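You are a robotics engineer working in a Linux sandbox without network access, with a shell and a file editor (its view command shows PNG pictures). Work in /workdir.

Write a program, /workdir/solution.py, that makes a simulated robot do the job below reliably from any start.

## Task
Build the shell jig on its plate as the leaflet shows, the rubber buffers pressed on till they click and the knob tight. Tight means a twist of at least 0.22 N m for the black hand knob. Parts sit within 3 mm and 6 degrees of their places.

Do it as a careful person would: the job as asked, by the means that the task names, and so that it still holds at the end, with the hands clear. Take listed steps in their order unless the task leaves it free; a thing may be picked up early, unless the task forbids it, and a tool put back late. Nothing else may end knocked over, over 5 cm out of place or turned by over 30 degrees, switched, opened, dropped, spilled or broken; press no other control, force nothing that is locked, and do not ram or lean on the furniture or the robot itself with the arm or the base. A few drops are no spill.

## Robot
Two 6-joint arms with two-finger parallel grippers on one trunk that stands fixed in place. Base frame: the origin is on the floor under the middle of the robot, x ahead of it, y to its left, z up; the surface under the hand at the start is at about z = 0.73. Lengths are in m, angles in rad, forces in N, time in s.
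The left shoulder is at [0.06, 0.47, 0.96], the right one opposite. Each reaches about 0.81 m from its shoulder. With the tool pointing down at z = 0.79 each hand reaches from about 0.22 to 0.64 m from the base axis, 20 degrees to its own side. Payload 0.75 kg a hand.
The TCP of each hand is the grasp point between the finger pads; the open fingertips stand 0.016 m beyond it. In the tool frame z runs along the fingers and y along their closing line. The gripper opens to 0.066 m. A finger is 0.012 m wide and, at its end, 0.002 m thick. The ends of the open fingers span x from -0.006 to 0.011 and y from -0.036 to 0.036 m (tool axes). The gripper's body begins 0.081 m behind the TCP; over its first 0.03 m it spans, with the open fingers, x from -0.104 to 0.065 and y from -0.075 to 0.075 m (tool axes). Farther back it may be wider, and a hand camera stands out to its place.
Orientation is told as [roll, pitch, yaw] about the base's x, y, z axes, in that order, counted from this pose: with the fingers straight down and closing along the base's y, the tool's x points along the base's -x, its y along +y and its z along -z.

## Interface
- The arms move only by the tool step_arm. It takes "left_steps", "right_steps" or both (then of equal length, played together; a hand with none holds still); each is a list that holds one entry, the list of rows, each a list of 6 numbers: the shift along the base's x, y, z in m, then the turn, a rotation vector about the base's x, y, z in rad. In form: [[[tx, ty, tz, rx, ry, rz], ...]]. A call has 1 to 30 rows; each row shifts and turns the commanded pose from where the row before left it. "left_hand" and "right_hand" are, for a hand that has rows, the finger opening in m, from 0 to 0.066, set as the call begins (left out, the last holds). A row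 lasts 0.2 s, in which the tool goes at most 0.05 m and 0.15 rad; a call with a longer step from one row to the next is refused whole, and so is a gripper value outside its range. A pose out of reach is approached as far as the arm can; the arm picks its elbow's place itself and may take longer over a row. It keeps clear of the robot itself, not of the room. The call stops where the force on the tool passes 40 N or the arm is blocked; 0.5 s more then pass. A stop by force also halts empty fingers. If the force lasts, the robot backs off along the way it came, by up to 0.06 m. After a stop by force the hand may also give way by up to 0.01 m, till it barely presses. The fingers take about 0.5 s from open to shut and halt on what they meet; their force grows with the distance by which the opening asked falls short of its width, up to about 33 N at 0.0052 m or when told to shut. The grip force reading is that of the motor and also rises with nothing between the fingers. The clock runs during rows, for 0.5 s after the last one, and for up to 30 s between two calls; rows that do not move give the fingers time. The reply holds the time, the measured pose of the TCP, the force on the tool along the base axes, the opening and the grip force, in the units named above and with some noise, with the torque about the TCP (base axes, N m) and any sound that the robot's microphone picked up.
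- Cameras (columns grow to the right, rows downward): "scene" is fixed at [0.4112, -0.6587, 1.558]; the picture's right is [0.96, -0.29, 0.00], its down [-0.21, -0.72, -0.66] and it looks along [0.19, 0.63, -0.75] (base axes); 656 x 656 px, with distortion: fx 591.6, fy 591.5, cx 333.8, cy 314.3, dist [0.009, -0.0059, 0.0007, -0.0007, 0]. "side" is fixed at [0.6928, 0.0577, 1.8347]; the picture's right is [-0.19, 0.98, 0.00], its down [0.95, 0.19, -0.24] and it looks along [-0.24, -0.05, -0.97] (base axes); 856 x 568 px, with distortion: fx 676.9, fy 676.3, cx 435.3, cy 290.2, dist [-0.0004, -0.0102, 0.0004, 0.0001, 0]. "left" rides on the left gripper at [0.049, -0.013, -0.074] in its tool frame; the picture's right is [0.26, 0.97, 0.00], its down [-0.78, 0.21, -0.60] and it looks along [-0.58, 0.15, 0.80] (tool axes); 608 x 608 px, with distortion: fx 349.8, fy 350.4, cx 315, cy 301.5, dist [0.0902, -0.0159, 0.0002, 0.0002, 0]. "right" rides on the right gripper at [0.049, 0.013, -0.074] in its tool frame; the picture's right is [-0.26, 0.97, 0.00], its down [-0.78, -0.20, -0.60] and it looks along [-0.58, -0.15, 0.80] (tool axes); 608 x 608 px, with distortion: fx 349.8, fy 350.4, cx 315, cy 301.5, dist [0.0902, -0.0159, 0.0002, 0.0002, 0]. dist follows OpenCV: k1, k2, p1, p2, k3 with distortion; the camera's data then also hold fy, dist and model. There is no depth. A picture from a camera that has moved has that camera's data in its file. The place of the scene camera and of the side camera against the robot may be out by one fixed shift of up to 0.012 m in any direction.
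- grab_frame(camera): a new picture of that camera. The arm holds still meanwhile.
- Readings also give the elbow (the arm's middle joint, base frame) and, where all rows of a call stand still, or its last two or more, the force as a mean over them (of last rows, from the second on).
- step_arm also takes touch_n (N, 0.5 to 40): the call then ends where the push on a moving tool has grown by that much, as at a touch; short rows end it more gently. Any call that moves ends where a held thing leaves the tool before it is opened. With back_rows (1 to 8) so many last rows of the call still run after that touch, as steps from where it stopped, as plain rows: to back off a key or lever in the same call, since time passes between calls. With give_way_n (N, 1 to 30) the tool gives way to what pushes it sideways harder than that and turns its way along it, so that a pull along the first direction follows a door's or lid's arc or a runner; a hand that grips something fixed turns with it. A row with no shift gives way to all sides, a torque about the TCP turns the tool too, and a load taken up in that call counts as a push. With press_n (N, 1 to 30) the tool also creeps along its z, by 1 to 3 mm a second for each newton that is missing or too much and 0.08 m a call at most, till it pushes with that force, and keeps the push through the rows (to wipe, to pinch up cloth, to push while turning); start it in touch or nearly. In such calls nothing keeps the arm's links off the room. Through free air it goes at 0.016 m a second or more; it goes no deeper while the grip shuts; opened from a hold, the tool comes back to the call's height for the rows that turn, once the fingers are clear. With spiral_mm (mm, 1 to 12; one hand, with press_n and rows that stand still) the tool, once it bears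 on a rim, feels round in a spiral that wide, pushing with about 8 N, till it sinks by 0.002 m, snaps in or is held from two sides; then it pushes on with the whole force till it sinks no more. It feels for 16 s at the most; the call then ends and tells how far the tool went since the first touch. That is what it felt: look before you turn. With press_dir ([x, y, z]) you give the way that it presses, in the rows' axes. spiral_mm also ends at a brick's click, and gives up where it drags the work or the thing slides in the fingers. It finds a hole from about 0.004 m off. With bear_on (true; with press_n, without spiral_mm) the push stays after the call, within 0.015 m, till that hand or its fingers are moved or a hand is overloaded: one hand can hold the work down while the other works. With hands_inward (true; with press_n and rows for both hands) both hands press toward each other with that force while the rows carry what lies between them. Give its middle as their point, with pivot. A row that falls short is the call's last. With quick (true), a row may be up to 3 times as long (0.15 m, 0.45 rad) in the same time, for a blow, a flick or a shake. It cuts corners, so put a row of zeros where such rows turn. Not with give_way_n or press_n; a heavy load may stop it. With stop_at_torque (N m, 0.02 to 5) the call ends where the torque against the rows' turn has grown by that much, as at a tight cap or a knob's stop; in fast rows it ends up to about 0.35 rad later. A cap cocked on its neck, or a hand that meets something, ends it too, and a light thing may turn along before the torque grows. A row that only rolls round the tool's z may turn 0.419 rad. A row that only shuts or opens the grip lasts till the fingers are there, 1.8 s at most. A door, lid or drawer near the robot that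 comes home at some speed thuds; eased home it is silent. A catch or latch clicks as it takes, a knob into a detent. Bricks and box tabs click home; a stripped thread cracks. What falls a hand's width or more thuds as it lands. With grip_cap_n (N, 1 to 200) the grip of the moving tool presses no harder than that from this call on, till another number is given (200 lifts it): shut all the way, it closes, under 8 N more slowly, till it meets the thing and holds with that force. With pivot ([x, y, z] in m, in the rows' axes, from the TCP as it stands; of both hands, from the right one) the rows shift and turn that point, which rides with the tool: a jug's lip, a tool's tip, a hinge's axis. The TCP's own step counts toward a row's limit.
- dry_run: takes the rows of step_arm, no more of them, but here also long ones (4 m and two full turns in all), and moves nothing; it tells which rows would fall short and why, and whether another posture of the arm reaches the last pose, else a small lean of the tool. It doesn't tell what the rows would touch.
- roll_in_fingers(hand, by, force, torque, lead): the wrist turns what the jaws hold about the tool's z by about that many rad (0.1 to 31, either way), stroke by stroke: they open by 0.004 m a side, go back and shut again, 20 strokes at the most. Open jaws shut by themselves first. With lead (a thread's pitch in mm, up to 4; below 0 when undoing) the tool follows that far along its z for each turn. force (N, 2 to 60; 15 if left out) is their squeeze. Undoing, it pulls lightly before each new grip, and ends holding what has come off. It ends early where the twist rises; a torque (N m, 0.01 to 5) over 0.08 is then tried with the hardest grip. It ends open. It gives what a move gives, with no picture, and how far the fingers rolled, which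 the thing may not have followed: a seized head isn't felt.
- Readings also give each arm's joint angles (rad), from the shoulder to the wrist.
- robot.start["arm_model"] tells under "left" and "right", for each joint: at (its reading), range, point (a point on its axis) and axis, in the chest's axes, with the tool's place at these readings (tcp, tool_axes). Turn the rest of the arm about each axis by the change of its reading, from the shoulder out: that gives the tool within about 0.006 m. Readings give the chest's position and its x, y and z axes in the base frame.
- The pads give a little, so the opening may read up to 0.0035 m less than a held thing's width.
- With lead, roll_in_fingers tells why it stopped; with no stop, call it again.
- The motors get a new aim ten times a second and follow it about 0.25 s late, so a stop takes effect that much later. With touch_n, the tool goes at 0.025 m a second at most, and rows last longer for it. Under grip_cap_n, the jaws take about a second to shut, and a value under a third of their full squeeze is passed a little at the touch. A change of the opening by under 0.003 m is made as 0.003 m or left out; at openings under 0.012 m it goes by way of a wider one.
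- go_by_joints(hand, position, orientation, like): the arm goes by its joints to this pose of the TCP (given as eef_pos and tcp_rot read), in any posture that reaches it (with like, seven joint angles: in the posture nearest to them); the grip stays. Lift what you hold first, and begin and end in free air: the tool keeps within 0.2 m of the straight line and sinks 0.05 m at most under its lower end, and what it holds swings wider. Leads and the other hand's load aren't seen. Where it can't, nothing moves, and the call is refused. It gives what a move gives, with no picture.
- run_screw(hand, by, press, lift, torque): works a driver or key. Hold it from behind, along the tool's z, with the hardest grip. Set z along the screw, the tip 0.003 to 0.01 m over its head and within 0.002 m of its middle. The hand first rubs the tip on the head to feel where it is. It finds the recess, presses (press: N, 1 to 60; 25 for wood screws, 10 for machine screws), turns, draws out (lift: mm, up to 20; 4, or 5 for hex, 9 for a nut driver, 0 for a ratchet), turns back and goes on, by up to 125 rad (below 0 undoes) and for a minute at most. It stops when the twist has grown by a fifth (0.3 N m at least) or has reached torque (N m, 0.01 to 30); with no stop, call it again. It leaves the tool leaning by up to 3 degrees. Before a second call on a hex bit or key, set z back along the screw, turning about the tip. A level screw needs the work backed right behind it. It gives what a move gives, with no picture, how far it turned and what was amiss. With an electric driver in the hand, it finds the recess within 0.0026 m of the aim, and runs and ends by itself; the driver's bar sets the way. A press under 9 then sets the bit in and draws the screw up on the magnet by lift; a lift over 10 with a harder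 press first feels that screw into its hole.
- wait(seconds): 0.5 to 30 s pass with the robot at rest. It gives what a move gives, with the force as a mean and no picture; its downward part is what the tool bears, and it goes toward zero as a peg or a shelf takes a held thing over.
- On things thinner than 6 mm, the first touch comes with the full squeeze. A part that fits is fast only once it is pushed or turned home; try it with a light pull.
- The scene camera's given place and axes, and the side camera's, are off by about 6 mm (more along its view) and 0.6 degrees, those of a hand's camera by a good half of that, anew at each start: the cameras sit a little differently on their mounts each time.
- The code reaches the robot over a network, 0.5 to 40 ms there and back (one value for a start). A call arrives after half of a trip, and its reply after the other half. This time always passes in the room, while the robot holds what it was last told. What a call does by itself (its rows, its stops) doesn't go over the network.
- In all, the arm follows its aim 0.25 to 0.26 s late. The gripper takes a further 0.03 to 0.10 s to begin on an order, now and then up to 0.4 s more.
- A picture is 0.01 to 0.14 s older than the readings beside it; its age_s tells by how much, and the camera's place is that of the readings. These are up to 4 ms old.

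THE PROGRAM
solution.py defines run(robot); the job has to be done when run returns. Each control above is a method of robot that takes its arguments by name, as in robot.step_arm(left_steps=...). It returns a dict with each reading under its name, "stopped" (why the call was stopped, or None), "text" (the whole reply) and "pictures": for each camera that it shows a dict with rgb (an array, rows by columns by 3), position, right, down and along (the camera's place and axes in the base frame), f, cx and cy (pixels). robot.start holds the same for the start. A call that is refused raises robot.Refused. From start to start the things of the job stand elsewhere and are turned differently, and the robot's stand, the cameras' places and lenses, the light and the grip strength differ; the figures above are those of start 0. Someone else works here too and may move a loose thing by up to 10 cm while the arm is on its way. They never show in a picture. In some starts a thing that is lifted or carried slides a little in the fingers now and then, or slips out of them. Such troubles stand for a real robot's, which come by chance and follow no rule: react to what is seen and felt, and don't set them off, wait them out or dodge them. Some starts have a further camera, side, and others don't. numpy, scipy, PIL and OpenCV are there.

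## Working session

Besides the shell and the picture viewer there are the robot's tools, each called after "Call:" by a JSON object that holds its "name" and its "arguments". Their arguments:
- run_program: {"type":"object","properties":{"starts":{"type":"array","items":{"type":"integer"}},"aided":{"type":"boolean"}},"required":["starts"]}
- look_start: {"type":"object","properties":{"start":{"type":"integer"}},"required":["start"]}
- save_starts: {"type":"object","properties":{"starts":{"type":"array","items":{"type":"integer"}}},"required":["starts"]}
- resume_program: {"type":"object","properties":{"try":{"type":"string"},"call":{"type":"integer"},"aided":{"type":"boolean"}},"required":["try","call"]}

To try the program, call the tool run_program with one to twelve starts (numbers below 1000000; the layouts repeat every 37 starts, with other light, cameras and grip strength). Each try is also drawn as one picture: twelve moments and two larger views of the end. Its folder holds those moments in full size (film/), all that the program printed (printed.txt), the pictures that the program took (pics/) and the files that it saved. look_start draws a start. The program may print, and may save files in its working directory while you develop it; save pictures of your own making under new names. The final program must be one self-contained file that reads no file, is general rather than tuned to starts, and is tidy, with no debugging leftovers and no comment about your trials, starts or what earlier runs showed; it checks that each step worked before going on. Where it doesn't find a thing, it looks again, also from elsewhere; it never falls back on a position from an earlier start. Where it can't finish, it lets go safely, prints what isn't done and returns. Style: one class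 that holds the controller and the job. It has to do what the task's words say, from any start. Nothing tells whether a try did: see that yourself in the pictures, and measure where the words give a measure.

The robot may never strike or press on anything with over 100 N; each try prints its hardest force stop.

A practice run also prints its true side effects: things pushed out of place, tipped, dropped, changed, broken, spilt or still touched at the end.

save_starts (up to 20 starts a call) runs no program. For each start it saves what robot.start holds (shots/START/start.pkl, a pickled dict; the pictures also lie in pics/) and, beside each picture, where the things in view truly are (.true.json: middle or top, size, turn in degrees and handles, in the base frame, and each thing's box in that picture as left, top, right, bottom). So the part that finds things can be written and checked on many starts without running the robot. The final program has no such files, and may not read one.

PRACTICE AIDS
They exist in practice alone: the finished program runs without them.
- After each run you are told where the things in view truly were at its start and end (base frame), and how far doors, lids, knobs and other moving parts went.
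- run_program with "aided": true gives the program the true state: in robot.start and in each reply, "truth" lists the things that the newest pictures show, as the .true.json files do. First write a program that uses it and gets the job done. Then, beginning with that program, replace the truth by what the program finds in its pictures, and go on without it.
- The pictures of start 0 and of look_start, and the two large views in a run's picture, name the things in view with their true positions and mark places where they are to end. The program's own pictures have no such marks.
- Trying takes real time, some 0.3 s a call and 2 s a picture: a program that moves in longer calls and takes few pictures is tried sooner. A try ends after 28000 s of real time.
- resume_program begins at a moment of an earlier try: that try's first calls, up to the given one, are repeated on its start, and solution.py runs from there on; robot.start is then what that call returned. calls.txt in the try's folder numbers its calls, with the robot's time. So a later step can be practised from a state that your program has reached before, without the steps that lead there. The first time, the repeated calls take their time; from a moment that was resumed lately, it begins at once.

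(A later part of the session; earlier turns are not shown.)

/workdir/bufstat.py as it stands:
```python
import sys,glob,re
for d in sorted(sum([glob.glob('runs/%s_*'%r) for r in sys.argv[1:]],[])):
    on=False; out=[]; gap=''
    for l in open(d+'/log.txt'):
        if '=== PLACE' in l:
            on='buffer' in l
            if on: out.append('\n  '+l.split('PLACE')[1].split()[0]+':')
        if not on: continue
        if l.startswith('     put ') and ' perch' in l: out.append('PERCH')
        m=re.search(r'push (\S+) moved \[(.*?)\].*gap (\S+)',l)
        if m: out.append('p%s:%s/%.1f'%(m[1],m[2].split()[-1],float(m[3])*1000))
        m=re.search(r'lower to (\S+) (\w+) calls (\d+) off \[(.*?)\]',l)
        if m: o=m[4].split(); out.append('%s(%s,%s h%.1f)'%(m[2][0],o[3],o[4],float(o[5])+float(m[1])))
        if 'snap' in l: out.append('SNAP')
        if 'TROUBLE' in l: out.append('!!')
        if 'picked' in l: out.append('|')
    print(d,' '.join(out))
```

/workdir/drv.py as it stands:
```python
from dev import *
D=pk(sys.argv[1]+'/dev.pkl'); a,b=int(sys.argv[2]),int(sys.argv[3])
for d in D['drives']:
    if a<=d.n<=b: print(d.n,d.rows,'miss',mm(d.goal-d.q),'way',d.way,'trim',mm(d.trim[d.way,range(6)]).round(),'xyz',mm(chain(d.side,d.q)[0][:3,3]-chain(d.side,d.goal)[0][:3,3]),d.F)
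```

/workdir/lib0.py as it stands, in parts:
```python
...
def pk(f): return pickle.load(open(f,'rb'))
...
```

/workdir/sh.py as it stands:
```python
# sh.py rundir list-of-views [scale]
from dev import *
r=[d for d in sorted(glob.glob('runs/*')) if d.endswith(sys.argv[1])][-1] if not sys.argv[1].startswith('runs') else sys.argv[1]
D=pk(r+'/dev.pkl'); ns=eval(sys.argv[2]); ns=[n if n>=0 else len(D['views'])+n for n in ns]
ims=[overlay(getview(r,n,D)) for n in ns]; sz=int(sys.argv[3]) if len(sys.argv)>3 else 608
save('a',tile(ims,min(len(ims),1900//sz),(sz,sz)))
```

View /workdir/v/b.png

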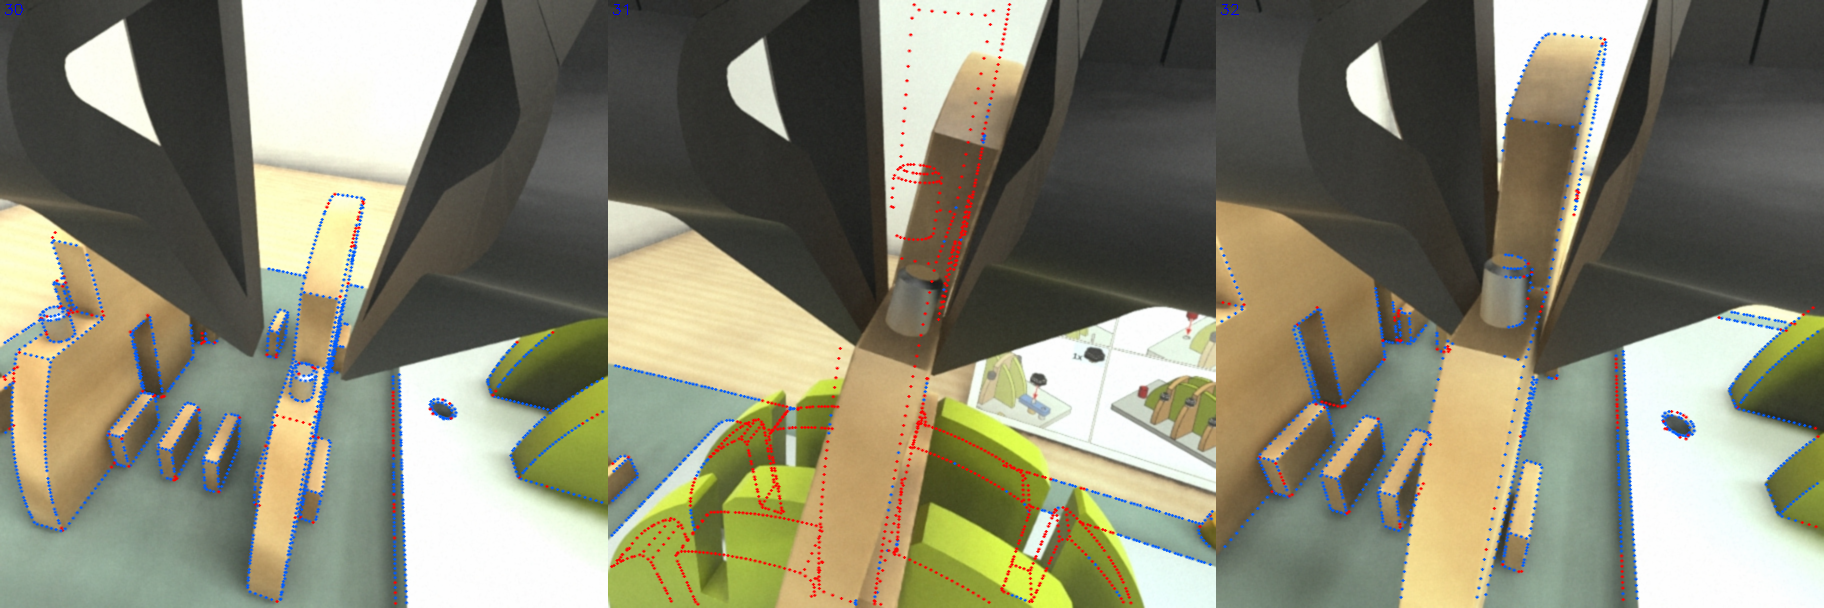

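View /workdir/v/a.png

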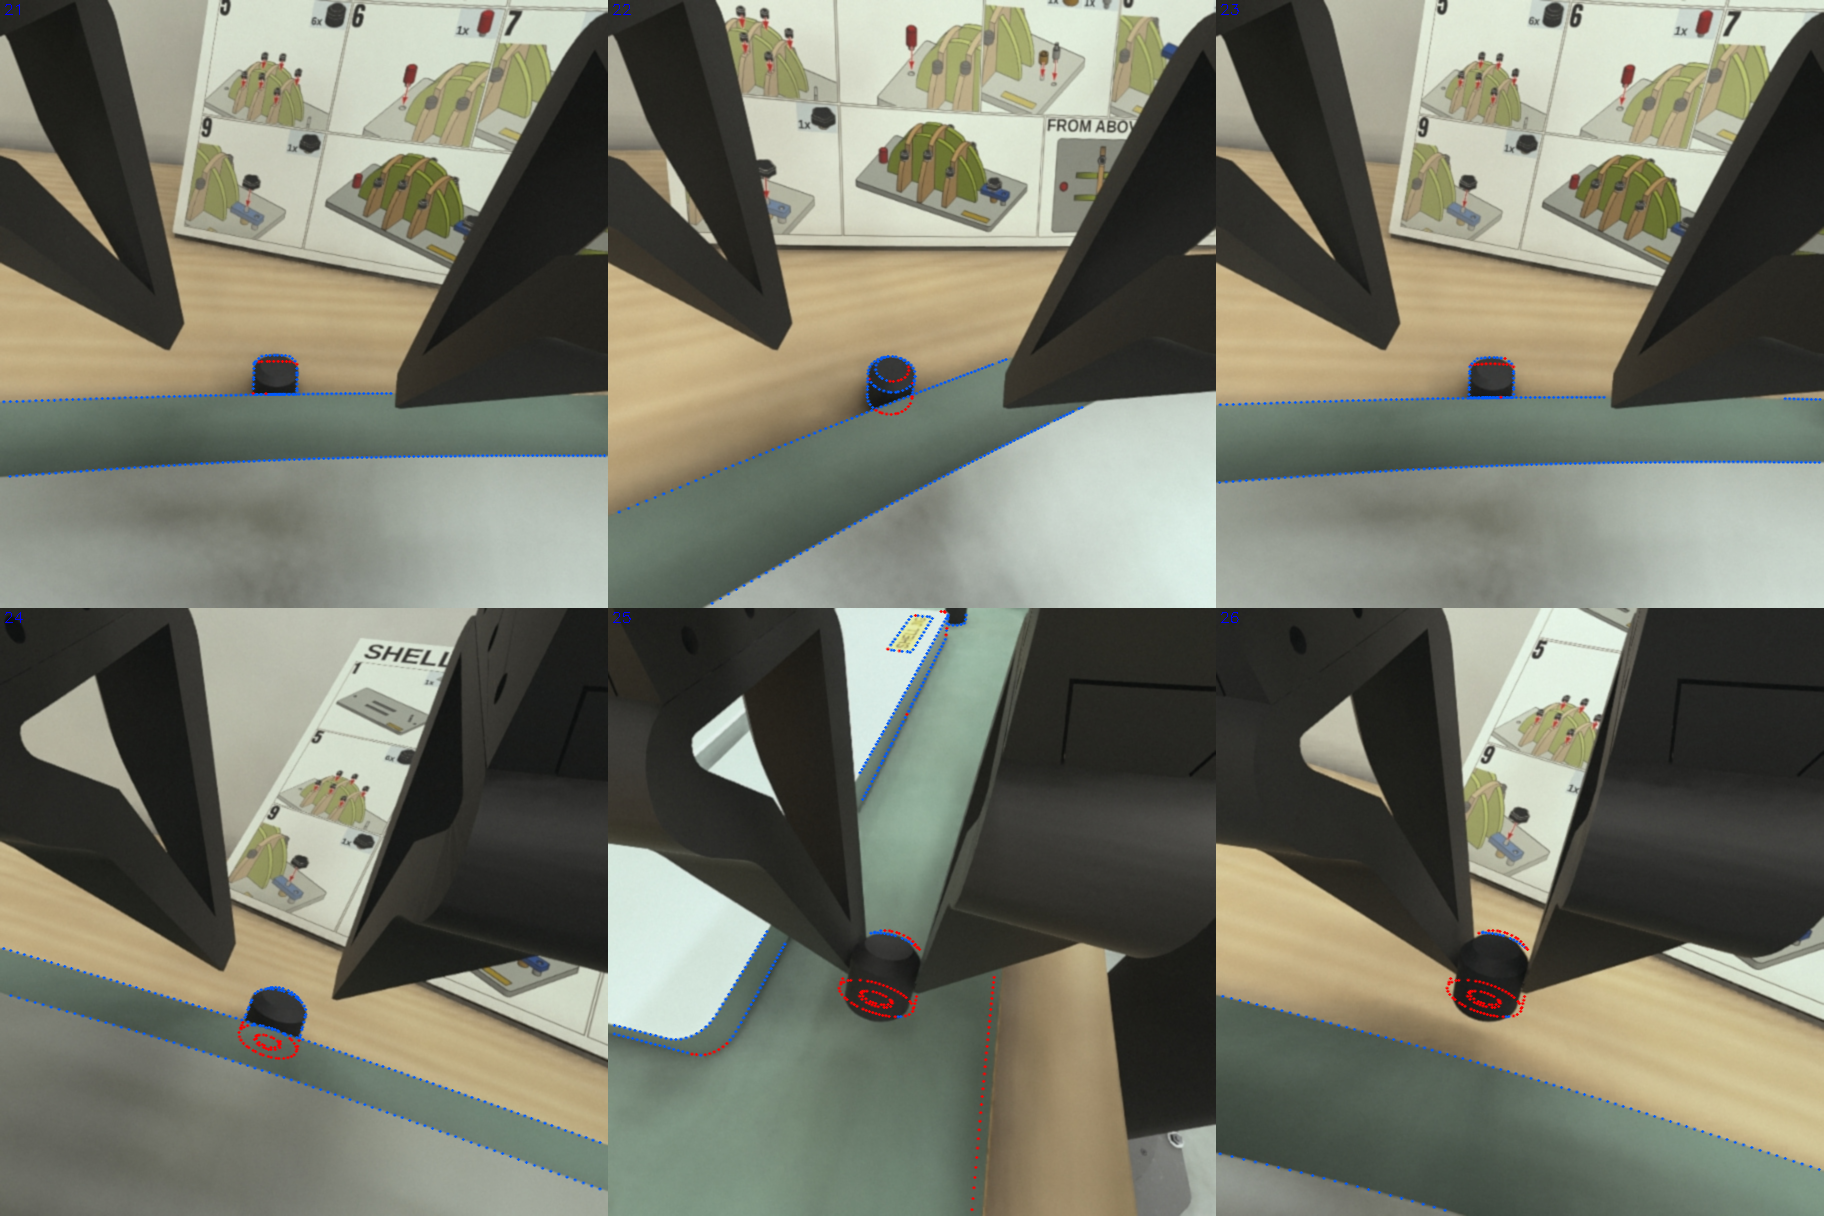

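```bash
cd /workdir && cat > t.py <<'E'
from dev import *
D=pk('runs/030_start212/dev.pkl')
for n in range(116,123):
    name,k,r=D['log'][n]
    print(n+1,name,{a:(len(b[0]) if 'steps' in a else b) for a,b in k.items()},r['time_s'],r['left_eef_pos'],r['left_joint angles'],r['left_contact_force'],r['stopped'])
    print('    ',[l for l in r['text'].split('\n') if not l.startswith(('left_','right_','chest','time_s'))])
for d in D['drives']:
    if 116<d.n<123: print(d.n,d.q0.round(3),d.goal.round(3),d.q.round(3),d.rows)
print(np.array(D['log'][117][1]['left_steps'][0]))
E
python3 t.py
```

```text
117 step_arm {'left_steps': 7} 311.0 [0.4713, 0.3511, 0.8202] [0.328, 0.333, 0.0, 2.039, -0.23, 0.452, 0.588] [-1.4, 0.7, -8.5] None
     ["left joints allow a turn about the tool's z of: [3.665, -2.443]"]
118 step_arm {'right_steps': 27} 317.1 [0.4725, 0.3504, 0.8221] [0.328, 0.332, 0.0, 2.035, -0.229, 0.452, 0.588] [1.4, -0.5, -7.5] None
     ["right joints allow a turn about the tool's z of: [2.793, -3.142]"]
119 step_arm {'left_steps': 29} 323.8 [0.5199, 0.1238, 0.9563] [0.74, 0.639, 0.0, 1.007, -0.288, 1.26, 0.855] [4.4, 12.7, 23.2] None
     ["left joints allow a turn about the tool's z of: [3.84, -2.094]"]Traceback (most recent call last):
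  File "/workdir/t.py", line 5, in <module>
    print(n+1,name,{a:(len(b[0]) if 'steps' in a else b) for a,b in k.items()},r['time_s'],r['left_eef_pos'],r['left_joint angles'],r['left_contact_force'],r['stopped'])
                                                                               ~^^^^^^^^^^
KeyError: 'time_s'
```

```bash
cd /workdir && cat > t.py <<'E'
from dev import *
D=pk('runs/030_start212/dev.pkl')
for n in range(118,123):
    name,k,r=D['log'][n]
    if 'time_s' not in r: print(name,r); continue
    print(n+1,name,{a:(len(b[0]) if 'steps' in a else b) for a,b in k.items()},r['time_s'],r['left_eef_pos'],r['left_joint angles'],r['left_contact_force'],r['stopped'])
for d in D['drives']:
    if 116<d.n<123: print(d.n,d.side,d.q0.round(3),d.goal.round(3),d.q.round(3),d.rows)
print(np.array(D['log'][118][1]['left_steps'][0]))
E
python3 t.py; ls runs/030_start212/film | head -20
```

```text
119 step_arm {'left_steps': 29} 323.8 [0.5199, 0.1238, 0.9563] [0.74, 0.639, 0.0, 1.007, -0.288, 1.26, 0.855] [4.4, 12.7, 23.2] None
grab_frame {'stopped': None, 'text': 'taken', 'taken': ''}
121 step_arm {'left_steps': 3} 326.7 [0.5207, 0.1245, 0.9596] [0.738, 0.641, 0.0, 0.993, -0.29, 1.276, 0.85] [-6.4, 6.5, -4.9] None
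122 step_arm {'left_steps': 25} 332.5 [0.4703, 0.3512, 0.8314] [0.326, 0.304, 0.0, 2.037, -0.206, 0.478, 0.562] [0.1, -0.5, 6.1] None
grab_frame {'stopped': None, 'text': 'taken', 'taken': ''}
117 left [-0.327  0.411  2.058  0.284  0.361 -0.646] [-0.327  0.334  2.048  0.222  0.445 -0.578] [-0.328  0.335  2.037  0.23   0.451 -0.588] 6
118 right [0.193 0.665 1.121 0.037 1.375 0.07 ] [ 0.137 -0.385  2.031  0.036  1.503  0.166] [ 0.139 -0.381  2.031  0.036  1.502  0.169] 25
119 left [-0.328  0.332  2.035  0.229  0.452 -0.588] [-0.835  0.669  1.015  0.224  1.235 -0.922] [-0.739  0.639  1.007  0.288  1.26  -0.855] 27
121 left [-0.739  0.639  1.007  0.288  1.26  -0.855] [-0.739  0.639  1.007  0.288  1.26  -0.855] [-0.738  0.642  0.992  0.29   1.275 -0.85 ] 1
122 left [-0.738  0.642  0.992  0.29   1.275 -0.85 ] [-0.327  0.306  2.042  0.2    0.478 -0.557] [-0.326  0.305  2.037  0.206  0.478 -0.562] 23
[[ 0.0029 -0.0012  0.0239 -0.0019 -0.0083  0.001 ]
 [-0.001  -0.0003  0.0198 -0.0018  0.0008 -0.0026]
 [-0.0009 -0.0002  0.0198 -0.0017  0.0007 -0.0027]
 [-0.001  -0.0003  0.0197 -0.0016  0.0006 -0.0028]
 [-0.0009 -0.0002  0.0198 -0.0014  0.0006 -0.0029]
 [-0.0009 -0.0002  0.0198 -0.0013  0.0004 -0.0031]
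 [-0.001  -0.0001  0.0198 -0.0011  0.0004 -0.0031]
 [ 0.     -0.     -0.      0.      0.      0.    ]
 [ 0.0073 -0.0162 -0.0084  0.0105  0.0264 -0.0031]
 [ 0.0063 -0.0162  0.0021 -0.0006  0.0038 -0.0035]
 [ 0.0053 -0.0166  0.0019 -0.0005  0.0036 -0.0032]
 [ 0.0045 -0.0169  0.0015 -0.0002  0.0033 -0.0027]
 [ 0.0037 -0.0172  0.0012 -0.0001  0.0029 -0.0024]
 [ 0.0027 -0.0175  0.0009  0.      0.0027 -0.002 ]
 [ 0.0017 -0.0177  0.0006  0.0001  0.0024 -0.0016]
 [ 0.0008 -0.0178  0.0003  0.0002  0.002  -0.0013]
 [-0.0001 -0.0178 -0.      0.0003  0.0018 -0.0009]
 [-0.0011 -0.018  -0.0003  0.0002  0.0014 -0.0005]
 [-0.0021 -0.0178 -0.0006  0.0002  0.0012 -0.0001]
 [-0.0031 -0.0178 -0.0009  0.0002  0.0008  0.0002]
 [-0.0041 -0.0176 -0.0011  0.0001  0.0006  0.0005]
 [-0.005  -0.0174 -0.0015  0.      0.0003  0.0009]
 [-0.006  -0.0172 -0.0017 -0.0001  0.0001  0.0013]
 [-0.007  -0.0168 -0.0019 -0.0002 -0.0002  0.0016]
 [ 0.     -0.     -0.     -0.      0.     -0.    ]
 [-0.0009  0.0011 -0.017   0.0061  0.0055  0.0003]
 [ 0.0001 -0.     -0.0123  0.0001 -0.0001  0.0015]
 [ 0.      0.      0.      0.      0.      0.    ]
 [ 0.      0.      0.      0.      0.      0.    ]]
00_0s.png
01_13s.png
02_34s.png
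03_62s.png
04_87s.png
05_108s.png
06_133s.png
07_160s.png
08_200s.png
09_271s.png
10_324s.png
11_370s.png
```

```bash
cd /workdir && for s in 187 216 190 195; do echo == $s; grep -B9 -A6 "TROUBLE" runs/030_start$s/log.txt | cut -c1-200; done; python3 bufstat.py 030 | tail -50
```

```text
== 187
[154 668s] look left im 37 score 0.66 corr [0.9 -0.9 0.4 -0.7 -0.9 0.6]
[154 669s]   follow True [0.4 -1.9 1.0 0.3 -0.8 -0.1] low rib [0.2 -62.8 73.2] tilt 0 TRUE [0.0 -62.0 74.0] tilt 0
[154 669s]   sits True [0.9 -0.0 1.9]
[154 669s] CHECKPOINT p3
[154 669s] === PLACE 4 low rib
[154 681s] PLAN 7s low rib [-10.0 302.0 58.6] tilt 0 
     take left cost 5.0 pad [42.0 0.0 44.0] rel 20 lean 20 skew 0 cam over open 24 q [-0.17  0.98  0.92 -0.01  1.55 -0.25] 
     put  left cost 4.5 pad [42.0 0.0 44.0] rel 20 lean 20 skew 0 cam over open 24 q [-0.79  0.63  1.56  0.41  0.7   2.02] at [0.0 62.0 14.7] tilt 0
[154 682s] picked low rib gap 0.0245
[154 682s] !!! TROUBLE no clear way for the left arm ['fill', 'fill', 'bring', 'carry', 'pick', 'pick', 'approach', 'travel']
[156 689s] recovered
[156 689s] === PLACE 4 low rib
[156 696s] PLAN 4s low rib [-10.0 302.0 58.6] tilt 0 
     take left cost 5.0 pad [-42.0 0.0 44.0] rel 20 lean 20 skew 0 cam over open 24 q [-0.17  0.98  0.92 -0.01  1.55 -0.25] 
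     put  left cost 4.5 pad [-42.0 0.0 44.0] rel 20 lean 20 skew 0 cam over open 24 q [-0.79  0.63  1.56  0.41  0.7   2.02] at [0.0 62.0 14.7] tilt 0
[159 710s] look left im 38 score 0.63 corr [0.0 1.2 -2.1 -0.8 0.7 -1.4]
== 216
[177 759s] examine True buffer [-161.3 -431.6 -3.8] tilt 180 rests True TRUE [-164.0 -432.0 -4.0] tilt 180
[177 792s] PLAN 30s buffer [-161.3 -431.6 -3.8] tilt 180 
     take right cost 5.1 pad [0.0 0.0 8.5] rel 126 lean 54 skew -0 cam under open 32 q [-0.05  0.81  1.8   0.73  1.38 -2.76] 
     put  right cost 2.6 pad [0.0 0.0 8.5] rel 126 lean 36 skew 0 cam over open 32 q [ 0.88  0.88  1.35 -0.63  1.14 -1.1 ] at [-66.0 -234.0 10.0] tilt 90
[181 818s] look right im 46 score 0.68 corr [-1.7 0.4 0.2 -0.2 0.9 1.2]
[181 819s]   follow True [0.8 0.4 0.9 0.7 0.4 -0.4] buffer [-160.6 -431.2 -4.2] tilt 180 TRUE [-164.0 -432.0 -4.0] tilt 180
[182 821s]   arrive 1 to [-0.4 -0.7 1.9 -0.1 0.6 -0.9]
[183 823s]   arrive 1 to [1.1 2.8 3.6 -0.2 -0.2 1.0]
[185 828s] picked buffer gap 0.0174
[185 829s] !!! TROUBLE no clear way for the left arm ['fill', 'bring', 'carry', 'set_down', 'put', 'hover', 'travel', 'park', 'travel']
[188 834s] look right im 47 score 0.66 corr [-1.8 2.3 1.7 -0.9 0.4 0.2]
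[188 835s]   held 0.57 grip [0.3 -20.9 -0.4 0.1 0.0 -0.2] buffer [-160.7 -430.1 16.0] tilt 179 TRUE [-163.0 -430.0 17.0] tilt 180
[189 838s]   arrive 1 to [8.8 1.4 1.1 0.4 0.6 0.4]
[191 841s]     push 1.0 moved [1.6 -2.0 -1.2 -0.0 -0.1 -0.0] F [2.4, 0.2, 6.6] gap 0.0174
[192 843s]     push 2 moved [-0.1 0.0 -0.1 0.0 -0.0 -0.1] F [-4.8, 0.5, 9.8] gap 0.0174
[192 843s]   lower to -1.0 False calls 3 off [11.9 -1.2 0.1 0.1 0.5 1.1]
== 190
[357 1427s] examine True buffer [-138.3 -216.4 8.5] tilt 0 rests True TRUE [-138.0 -216.0 8.0] tilt 0
[357 1431s] PLAN 2s buffer [-138.3 -216.4 8.5] tilt 0 
     take right cost 1.8 pad [0.0 0.0 8.5] rel 24 lean 24 skew -0 cam over open 32 q [ 0.81  0.79  1.47 -0.03  1.32 -0.01] 
     put  right cost 3.1 pad [0.0 0.0 8.5] rel 24 lean 24 skew -0 cam over open 32 q [ 1.06  0.79  1.06 -0.36  0.99 -2.34] at [-55.5 -0.3 108.7] tilt 0
[360 1442s] look right im 66 score 0.58 corr [0.1 -0.1 -0.0 -0.2 0.4 -0.0]
[360 1442s]   follow True [-0.1 0.0 -0.0 -0.0 0.1 0.0] buffer [-138.3 -216.3 8.5] tilt 0 TRUE [-138.0 -216.0 8.0] tilt 0
[361 1444s]   arrive 1 to [-3.9 -3.2 0.7 0.9 -0.5 -0.3]
   STOPPED 370 stopped in row 6 (right hand): the force on the tool passed its limit at 41 N (the readings are from after the stop); the commanded pose is now the measured one
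[371 1511s] picked buffer gap 0.032
[371 1511s] !!! TROUBLE the right arm was stopped: stopped in row 6 (right hand): the force on the tool passed its limit at 41 N (the readings are from after the stop); the commanded pose is now the m
[373 1512s] recovered
[373 1512s] === PLACE 9 buffer
[376 1518s] look right im 67 score 0.73 corr [-0.0 0.2 -0.1 -0.1 -0.6 -0.3]
[376 1519s] examine True buffer [22.0 -288.7 8.5] tilt 0 rests True TRUE [22.0 -288.0 8.0] tilt 0
[376 1523s] PLAN 2s buffer [22.0 -288.7 8.5] tilt 0 
     take right cost 2.6 pad [0.0 0.0 8.5] rel 27 lean 27 skew -0 cam under open 32 q [ 0.28  0.75  1.55  0.55  0.92 -1.97] 
== 195
[380 1580s] === PLACE 10 buffer
[383 1585s] look right im 77 score 0.66 corr [-1.2 -0.5 0.5 -0.1 0.0 0.6]
[383 1588s] examine True buffer [-151.0 -298.6 8.5] tilt 0 rests True TRUE [-151.0 -298.0 8.0] tilt 0
[383 1601s] PLAN 10s buffer [-151.0 -298.6 8.5] tilt 0 
     take right cost 2.2 pad [0.0 0.0 8.5] rel 6 lean 6 skew -0 cam under open 32 q [ 0.85  0.39  2.19  0.14  0.56 -1.59] 
     put  right cost 3.3 pad [0.0 0.0 8.5] rel 6 lean 6 skew 0 cam under open 32 q [ 1.22  1.08  0.79 -0.11  1.18  0.45] at [-140.0 -0.0 0.0] tilt 0
[386 1617s] look right im 78 score 0.68 corr [0.5 -0.8 0.3 2.0 0.7 -0.1]
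[386 1617s]   follow False [0.0 0.0 0.0 0.0 0.0 0.0] buffer [-151.0 -298.6 8.5] tilt 0 TRUE [-140.0 -244.0 8.0] tilt 0
[386 1617s] picked buffer gap 0.0319
[386 1617s] !!! TROUBLE the buffer is no longer where it was ['fill', 'fill', 'bring', 'carry', 'pick', 'pick']
[388 1619s] recovered
[388 1619s] === PLACE 10 buffer
[391 1625s] look right im 79 score 0.64 corr [-1.7 -0.3 1.4 -0.6 0.0 0.4]
[391 1630s] examine False buffer [-151.0 -298.6 8.5] tilt 0 rests True TRUE [-140.0 -244.0 8.0] tilt 0
[391 1630s] seek ['buffer']
[391 1630s] sought; missing []
--
[567 2279s] PLAN 0s knob [-102.2 -301.4 12.0] tilt 0 
     take right cost 1.4 pad [0.0 1.1 16.0] rel 0 lean 0 skew -0 cam under open 49 q [ 0.79  0.45  2.04 -0.06  0.66 -0.1 ] 
     put  right cost 3.2 pad [0.0 1.1 16.0] rel 0 lean 0 skew 0 cam under open 54 q [ 0.86  0.8   1.15 -0.06  1.19 -1.87] at [0.0 -158.3 44.7] tilt 0
[570 2287s] look right im 112 score 0.71 corr [-0.2 0.4 -0.7 0.1 0.3 -0.1]
[570 2287s]   follow True [-0.1 0.3 12.0 0.3 0.4 -0.2] knob [-99.9 -301.7 11.8] tilt 0 TRUE [-101.0 -301.0 12.0] tilt 0
[571 2289s]   arrive 1 to [-0.5 4.2 1.3 -0.9 -0.8 0.2]
[572 2290s]   arrive 1 to [-1.1 -3.2 5.3 -0.6 -0.3 -0.8]
[574 2297s] picked knob gap 0.0353
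   STOPPED 575 stopped in row 14 (right hand): the held thing left the tool; the commanded pose is now the measured one
[576 2303s] !!! TROUBLE the right arm was stopped: stopped in row 14 (right hand): the held thing left the tool; the commanded pose is now the measured one ['bring', 'insert', 'start_thread', 'hover',
[581 2309s] recovered
[581 2309s] === PLACE 15 knob
[581 2309s] seek ['knob']
[584 2317s] look right im 113 score 0.68 corr [-1.4 0.1 -0.2 0.0 0.1 -0.2]
[584 2320s] sought; missing []
      knob [-9.9 -263.7 12.0] tilt 180 0.73
  6: | p1.0:-1.0/16.0 T(0.6,0.3 h-0.2) PERCH | p1.25:0.0/18.8 p2.5:-0.3/18.8 F(5.4,-1.0 h6.6) p1.25:-0.3/19.2 p2.5:-3.4/19.2 T(1.4,-0.4 h-0.2) p3:-3.5/0.0 SNAP p7:-1.1/0.0 
  7: | p1.0:-0.0/16.0 T(0.2,-0.3 h0.0) | T(-0.6,0.0 h6.2) p2.5:-0.2/18.8 p5:-0.2/18.8 F(-0.1,0.8 h1.5) SNAP p8:-0.9/18.8 
  8: | p1.25:-0.1/16.4 p2.5:-6.4/18.0 T(-1.5,-1.5 h2.5) p2.5:0.0/18.4 SNAP p5:-1.0/18.4 F(0.0,-1.1 h1.1) 
  9: | !! 
  9: | T(0.8,0.6 h1.7) p2.5:0.0/18.8 SNAP p5:-0.9/18.8 F(0.8,0.9 h0.9) 
  10: | T(0.1,0.4 h5.6) p2.5:-0.0/18.8 SNAP p5:-1.2/18.8 F(0.0,0.9 h1.7)
runs/030_start195 
  5: | p1.0:0.0/16.7 p2:0.0/16.7 F(-1.7,-1.0 h0.1) PERCH | p1.25:-5.3/18.3 T(0.7,-0.4 h-2.1) p3:-0.2/0.0 SNAP p7:-1.3/0.0 
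  6: | p1.0:-0.2/16.7 p2:-0.0/16.7 F(0.6,0.8 h0.4) | T(-0.4,-0.2 h4.0) p2.5:-0.1/18.9 SNAP p5:-1.2/18.9 F(-0.3,0.0 h0.9) 
  7: | p1.0:0.1/16.4 p2:-0.0/16.4 F(0.3,-0.0 h0.3) | p1.25:0.0/16.4 p2.5:-6.5/17.0 T(-1.4,1.0 h3.8) p2.5:-0.2/18.6 SNAP p5:-1.2/18.6 F(-1.1,1.1 h2.1) 
  8: | T(-0.4,-1.1 h4.3) p2.5:-0.2/18.9 SNAP p5:-0.9/18.9 F(-0.2,-0.4 h1.0) 
  9: | T(0.8,1.0 h5.6) p2.5:-0.2/18.9 SNAP p5:-0.9/18.9 F(0.7,0.7 h1.6) 
  10: | !! 
  10: | p1.25:-2.8/18.9 T(-0.1,1.0 h5.6) p2.5:-0.2/18.9 SNAP p5:-1.1/18.9 F(0.6,1.4 h0.5)
runs/030_start199 
  5: PERCH | T(1.1,0.9 h2.3) p3:-1.6/0.0 SNAP p7:-0.5/0.0 
  6: | p1.0:0.0/16.4 p2:0.0/16.4 F(0.7,1.0 h0.8) PERCH | T(0.5,0.3 h1.0) p3:-0.7/0.0 SNAP p7:-1.2/0.0 
  7: | p1.0:-0.1/16.4 p2:-0.2/16.4 F(1.0,-0.6 h0.7) PERCH | T(-1.1,0.4 h-1.2) p3:0.0/0.0 SNAP p7:-1.1/0.0 
  8: | T(-0.7,0.1 h4.3) p2.5:-0.1/18.6 SNAP p5:-0.9/18.6 F(-0.4,0.2 h2.1) 
  9: | T(1.1,0.9 h6.7) p2.5:-0.1/18.6 SNAP p5:-0.8/18.6 F(0.4,-0.1 h1.5) 
  10: | p1.0:-0.3/16.1 p2:0.0/16.1 F(1.3,1.3 h1.1) | T(0.8,-0.4 h5.8) p2.5:-0.1/18.9 SNAP p5:-1.0/18.9 F(-0.3,-0.2 h0.9)
runs/030_start202 
  5: | p1.0:-0.1/16.8 p2:0.1/16.8 F(-0.6,0.3 h0.8) PERCH | p1.25:-4.0/18.5 T(-0.5,0.7 h-0.7) p3:-0.5/0.0 p7:-0.8/0.0 SNAP p10:-0.6/0.0 
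  6: | p1.0:-5.6/17.1 p2:-0.2/17.1 F(2.0,-0.7 h0.1) | T(-0.5,0.3 h7.3) p2.5:-0.2/18.5 SNAP p5:-1.3/18.5 F(0.2,0.6 h0.5) 
  7: | T(0.5,-0.1 h0.0) | p1.25:-0.1/16.8 p2.5:-5.5/18.8 T(-1.3,0.7 h3.4) p2.5:-0.2/18.8 SNAP p5:-1.1/18.8 F(-1.3,0.7 h0.9) 
  8: | T(0.7,-1.2 h5.0) p2.5:-0.1/18.8 p5:-0.2/18.8 F(0.3,-1.0 h2.0) SNAP p8:-1.2/18.8 
  9: | T(0.3,0.2 h4.8) p2.5:-0.1/18.5 SNAP p5:-1.2/18.5 F(0.3,-0.8 h0.9) 
  10: | p1.0:0.0/16.8 p2:0.0/16.8 F(-0.2,-1.3 h0.5) | T(0.2,-0.6 h3.6) p2.5:-0.1/19.0 SNAP p5:-0.6/19.0 F(0.3,-0.9 h0.8)
runs/030_start209 
  5: !! 
  5: PERCH | !! 
  5: PERCH | p1.25:-5.4/19.0 T(0.1,-1.6 h-1.8) p3:-0.7/0.0 SNAP p7:-0.6/0.0 
  6: | T(1.7,-1.1 h-0.6) | T(-1.3,0.7 h5.9) p2.5:-0.1/19.0 SNAP p5:-1.1/19.0 F(-0.4,0.5 h1.3) 
  7: | T(-0.1,-0.8 h-0.4) | T(-0.9,0.2 h5.5) p2.5:-0.1/19.0 SNAP p5:-1.2/19.0 F(-0.9,0.3 h1.4) 
  8: | T(0.9,0.6 h6.1) p2.5:-0.4/19.0 SNAP p5:-1.2/19.0 F(0.6,1.4 h0.6) 
  9: | p1.25:-0.1/16.9 p2.5:-6.7/18.2 T(-0.9,-1.4 h1.5) p2.5:-0.1/18.7 SNAP p5:-1.3/18.7 F(-0.2,-1.4 h0.3) 
  10: !! 
  10: !! 
  10: !! 
  10: !! 
  10: !!
runs/030_start212 
runs/030_start216 
  5: | !! p1.0:-0.0/17.4 p2:-0.1/17.4 F(0.1,0.5 h0.1) 
  5: PERCH | T(2.0,-0.1 h2.4) p3:-0.5/0.0 SNAP p7:-1.6/0.0 
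  6: | p1.0:-0.1/17.2 p2:0.0/17.2 F(0.2,1.7 h0.8) PERCH | T(-0.1,0.3 h-1.2) p3:-0.5/0.0 SNAP p7:-0.8/0.0 
  7: | p1.0:-0.1/16.9 p2:-0.2/17.2 F(0.5,2.6 h0.9) PERCH | T(-0.6,0.6 h-0.1) p3:-0.7/0.0 SNAP p7:-0.9/0.0 
  8: | p1.25:0.0/17.2 p2.5:-6.8/18.7 T(-0.5,-0.3 h2.0) p2.5:0.0/19.0 SNAP p5:-1.2/19.0 F(-0.1,-0.1 h0.8) 
  9: | p1.25:-0.5/19.0 p2.5:-7.0/19.0 T(-0.8,1.0 h2.9) p2.5:-0.5/19.0 SNAP p5:-0.5/19.0 F(-0.4,1.2 h1.9) 
  10: | T(0.3,0.3 h-0.5) | p1.0:-0.4/17.2 p2:0.0/17.2 F(1.7,2.7 h0.8) | T(-0.1,0.8 h5.7) p2.5:-0.0/19.0 SNAP p5:-1.0/19.0 F(-0.3,0.7 h1.5)
```

```bash
cd /workdir && python3 drv.py runs/030_start190 359 372 | cut -c1-250; python3 sh.py 030_start190 '[65,66,67]'
```

```text
361 5 miss [-0.6 -2.2  2.9  4.7 -1.2 -2.5] way [ 1  1  1 -1 -1  1] trim [0. 0. 0. 0. 0. 0.] xyz [ 0.8 -0.2 -0.3] [1.0, 1.0, 3.8]
362 11 miss [ 16.6  23.6   9.   -1.6   4.6 -22.3] way [ 1  1  1  1 -1 -1] trim [ 0. -1.  2.  0. -1.  0.] xyz [10.6  1.8 10.6] [-2.4, -7.0, 17.0]
363 7 miss [ 18.   19.   13.6   0.6  -2.6 -21.1] way [ 1  1  1 -1 -1 -1] trim [ 8.  7.  8.  4.  3. -8.] xyz [11.   0.7 10. ] [3.5, -0.2, 21.7]
364 6 miss [ 20.2  17.2   1.4   0.7   4.2 -22.1] way [ 1  1  1  0 -1 -1] trim [ 15.  14.  14.   0.   1. -15.] xyz [ 9.1 -2.5  6.8] [3.4, -3.2, 21.2]
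365 7 miss [ 21.1  15.4   3.8   2.2   1.4 -21.1] way [ 1  1  1  0 -1 -1] trim [ 20.  18.  15.   0.   3. -20.] xyz [ 9.6 -2.9  6.7] [5.1, -2.6, 24.5]
366 7 miss [ 21.7  14.5   4.5   0.4   1.6 -19.1] way [ 1  1  1  1 -1 -1] trim [ 24.  23.  16.  -1.   3. -24.] xyz [ 9.6 -2.8  6.4] [5.9, -3.2, 26.5]
367 7 miss [ 20.5  14.7   3.5   1.9   4.5 -24.1] way [ 1  1  1  0 -1 -1] trim [ 28.  27.  18.   0.   4. -28.] xyz [ 9.6 -2.5  6.1] [6.5, -4.4, 28.6]
368 7 miss [ 21.   13.9   4.1   2.1   4.4 -24.1] way [ 1  1  1  1 -1 -1] trim [ 32.  31.  19.  -1.   5. -32.] xyz [ 9.8 -2.6  5.9] [7.7, -2.7, 29.8]
369 7 miss [ 21.8  13.    6.4  -1.5   1.3 -22.1] way [ 1  1  1  1 -1 -1] trim [ 37.  35.  21.  -0.   7. -37.] xyz [ 9.6 -2.3  6.1] [7.7, -4.8, 33.2]
```

View /workdir/v/a.png

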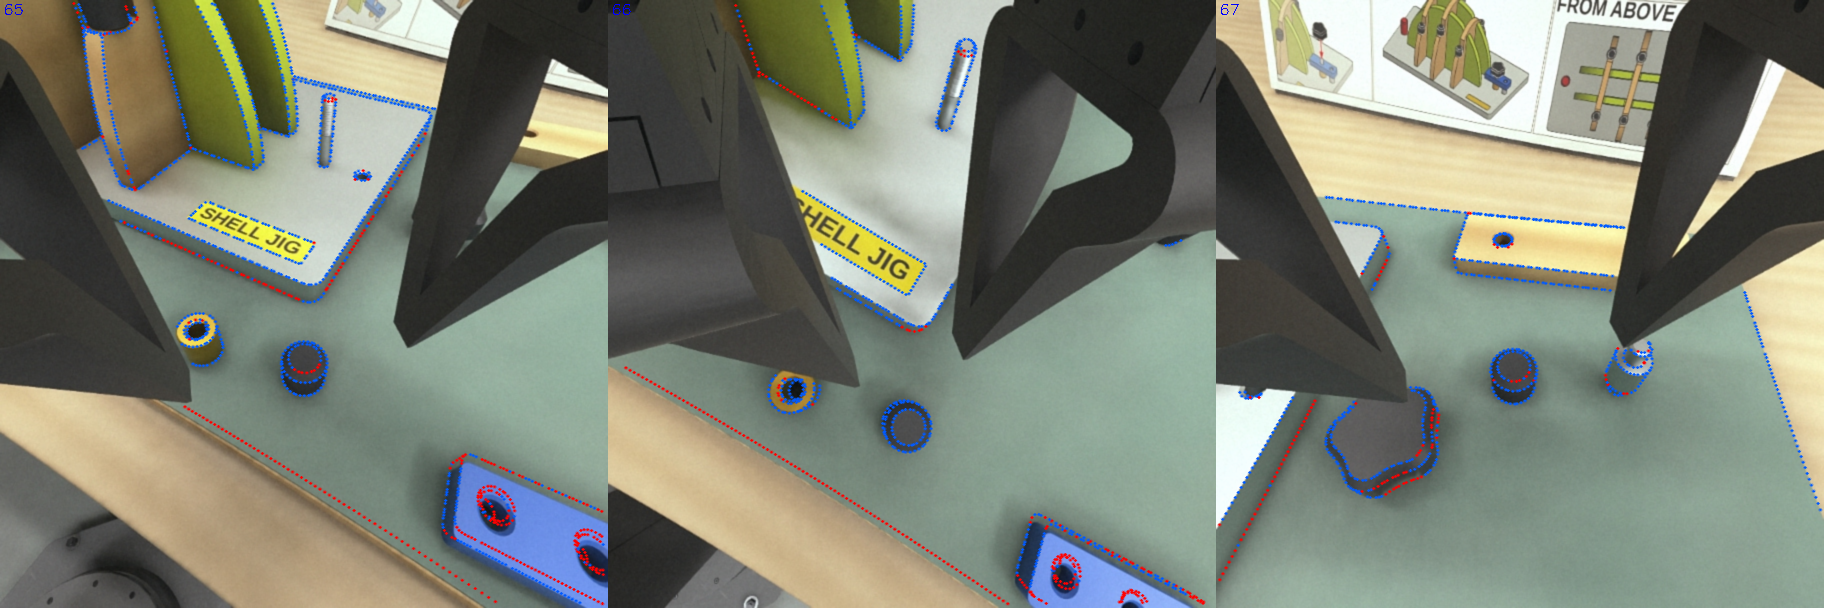

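```bash
cd /workdir && cat near.py; python3 near.py 030_start190 66 p8 "361,362,363,365,369"; ls runs/030_start190/film
```

```text
# near.py run view ck calls...: closest approach of the hand to the jig at those calls
from dev import *
r,n,ck=sys.argv[1],int(sys.argv[2]),sys.argv[3]; calls=eval(sys.argv[4])
D=pk('runs/'+r+'/dev.pkl'); v=getview('runs/'+r,n,D); b=fromck(r,ck); s=v.cam
arm=getattr(b,s)
b.bodies=[x for x in v.bodies if x.kind not in LOOKS or x.placed]; b.board=b.bodies[0]; b.chart()
tree=cKDTree(np.vstack([apply(x.T,x.shape.skin) for x in b.bodies]))
for c in calls:
    rr=D['log'][c-1][2]
    if s+'_eef_pos' not in rr: continue
    q=readq(rr,s); T,axes,places=chain(s,q); q=q+np.linalg.pinv(np.cross(axes,T[:3,3]-places).T)@(rr[s+'_eef_pos']-T[:3,3])
    H=b.hand(arm,q)@inverse(b.hand(arm,v.q))@v.hand
    sk=hand_skin(rr[s+'_finger_gap']); P=apply(H,sk); d,k=tree.query(P); i=d.argmin()
    print(c,'room',b.room(P),'dist',mm(d[i]),'hand pt',mm(sk[i]),'jig pt',mm(apply(inverse(b.board.T),tree.data[k[i]])),'part',mm(apply(inverse(b.board.T),(H@v.grip)[:3,3])),rr[s+'_contact_force'],rr[s+'_finger_gap'])
361 room 5 dist 6.3 hand pt [-104.   13.  -92.] jig pt [-29.5 -91.5 100.8] part [-126.1 -205.7   46.6] [1.0, 1.0, 3.8] 0.032
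362 room 3 dist 5.8 hand pt [-104.    21.7 -108.7] jig pt [-29.5 -99.7  89.4] part [-130.4 -216.5   12.4] [-2.4, -7.0, 17.0] 0.032
363 room 3 dist 5.2 hand pt [-104.    21.7 -117. ] jig pt [-29.5 -96.3  94.4] part [-130.2 -217.6   11.9] [3.5, -0.2, 21.7] 0.032
365 room 3 dist 5.7 hand pt [-104.    21.7 -117. ] jig pt [-29.5 -99.7  89.4] part [-131.7 -221.3    8.7] [5.1, -2.6, 24.5] 0.032
369 room 3 dist 5.0 hand pt [-104.    21.7 -117. ] jig pt [-29.5 -99.7  89.4] part [-131.7 -220.7    8.1] [7.7, -4.8, 33.2] 0.032
00_0s.png
01_34s.png
02_97s.png
03_143s.png
04_210s.png
05_333s.png
06_532s.png
07_759s.png
08_943s.png
09_1106s.png
10_1374s.png
11_1527s.png
```

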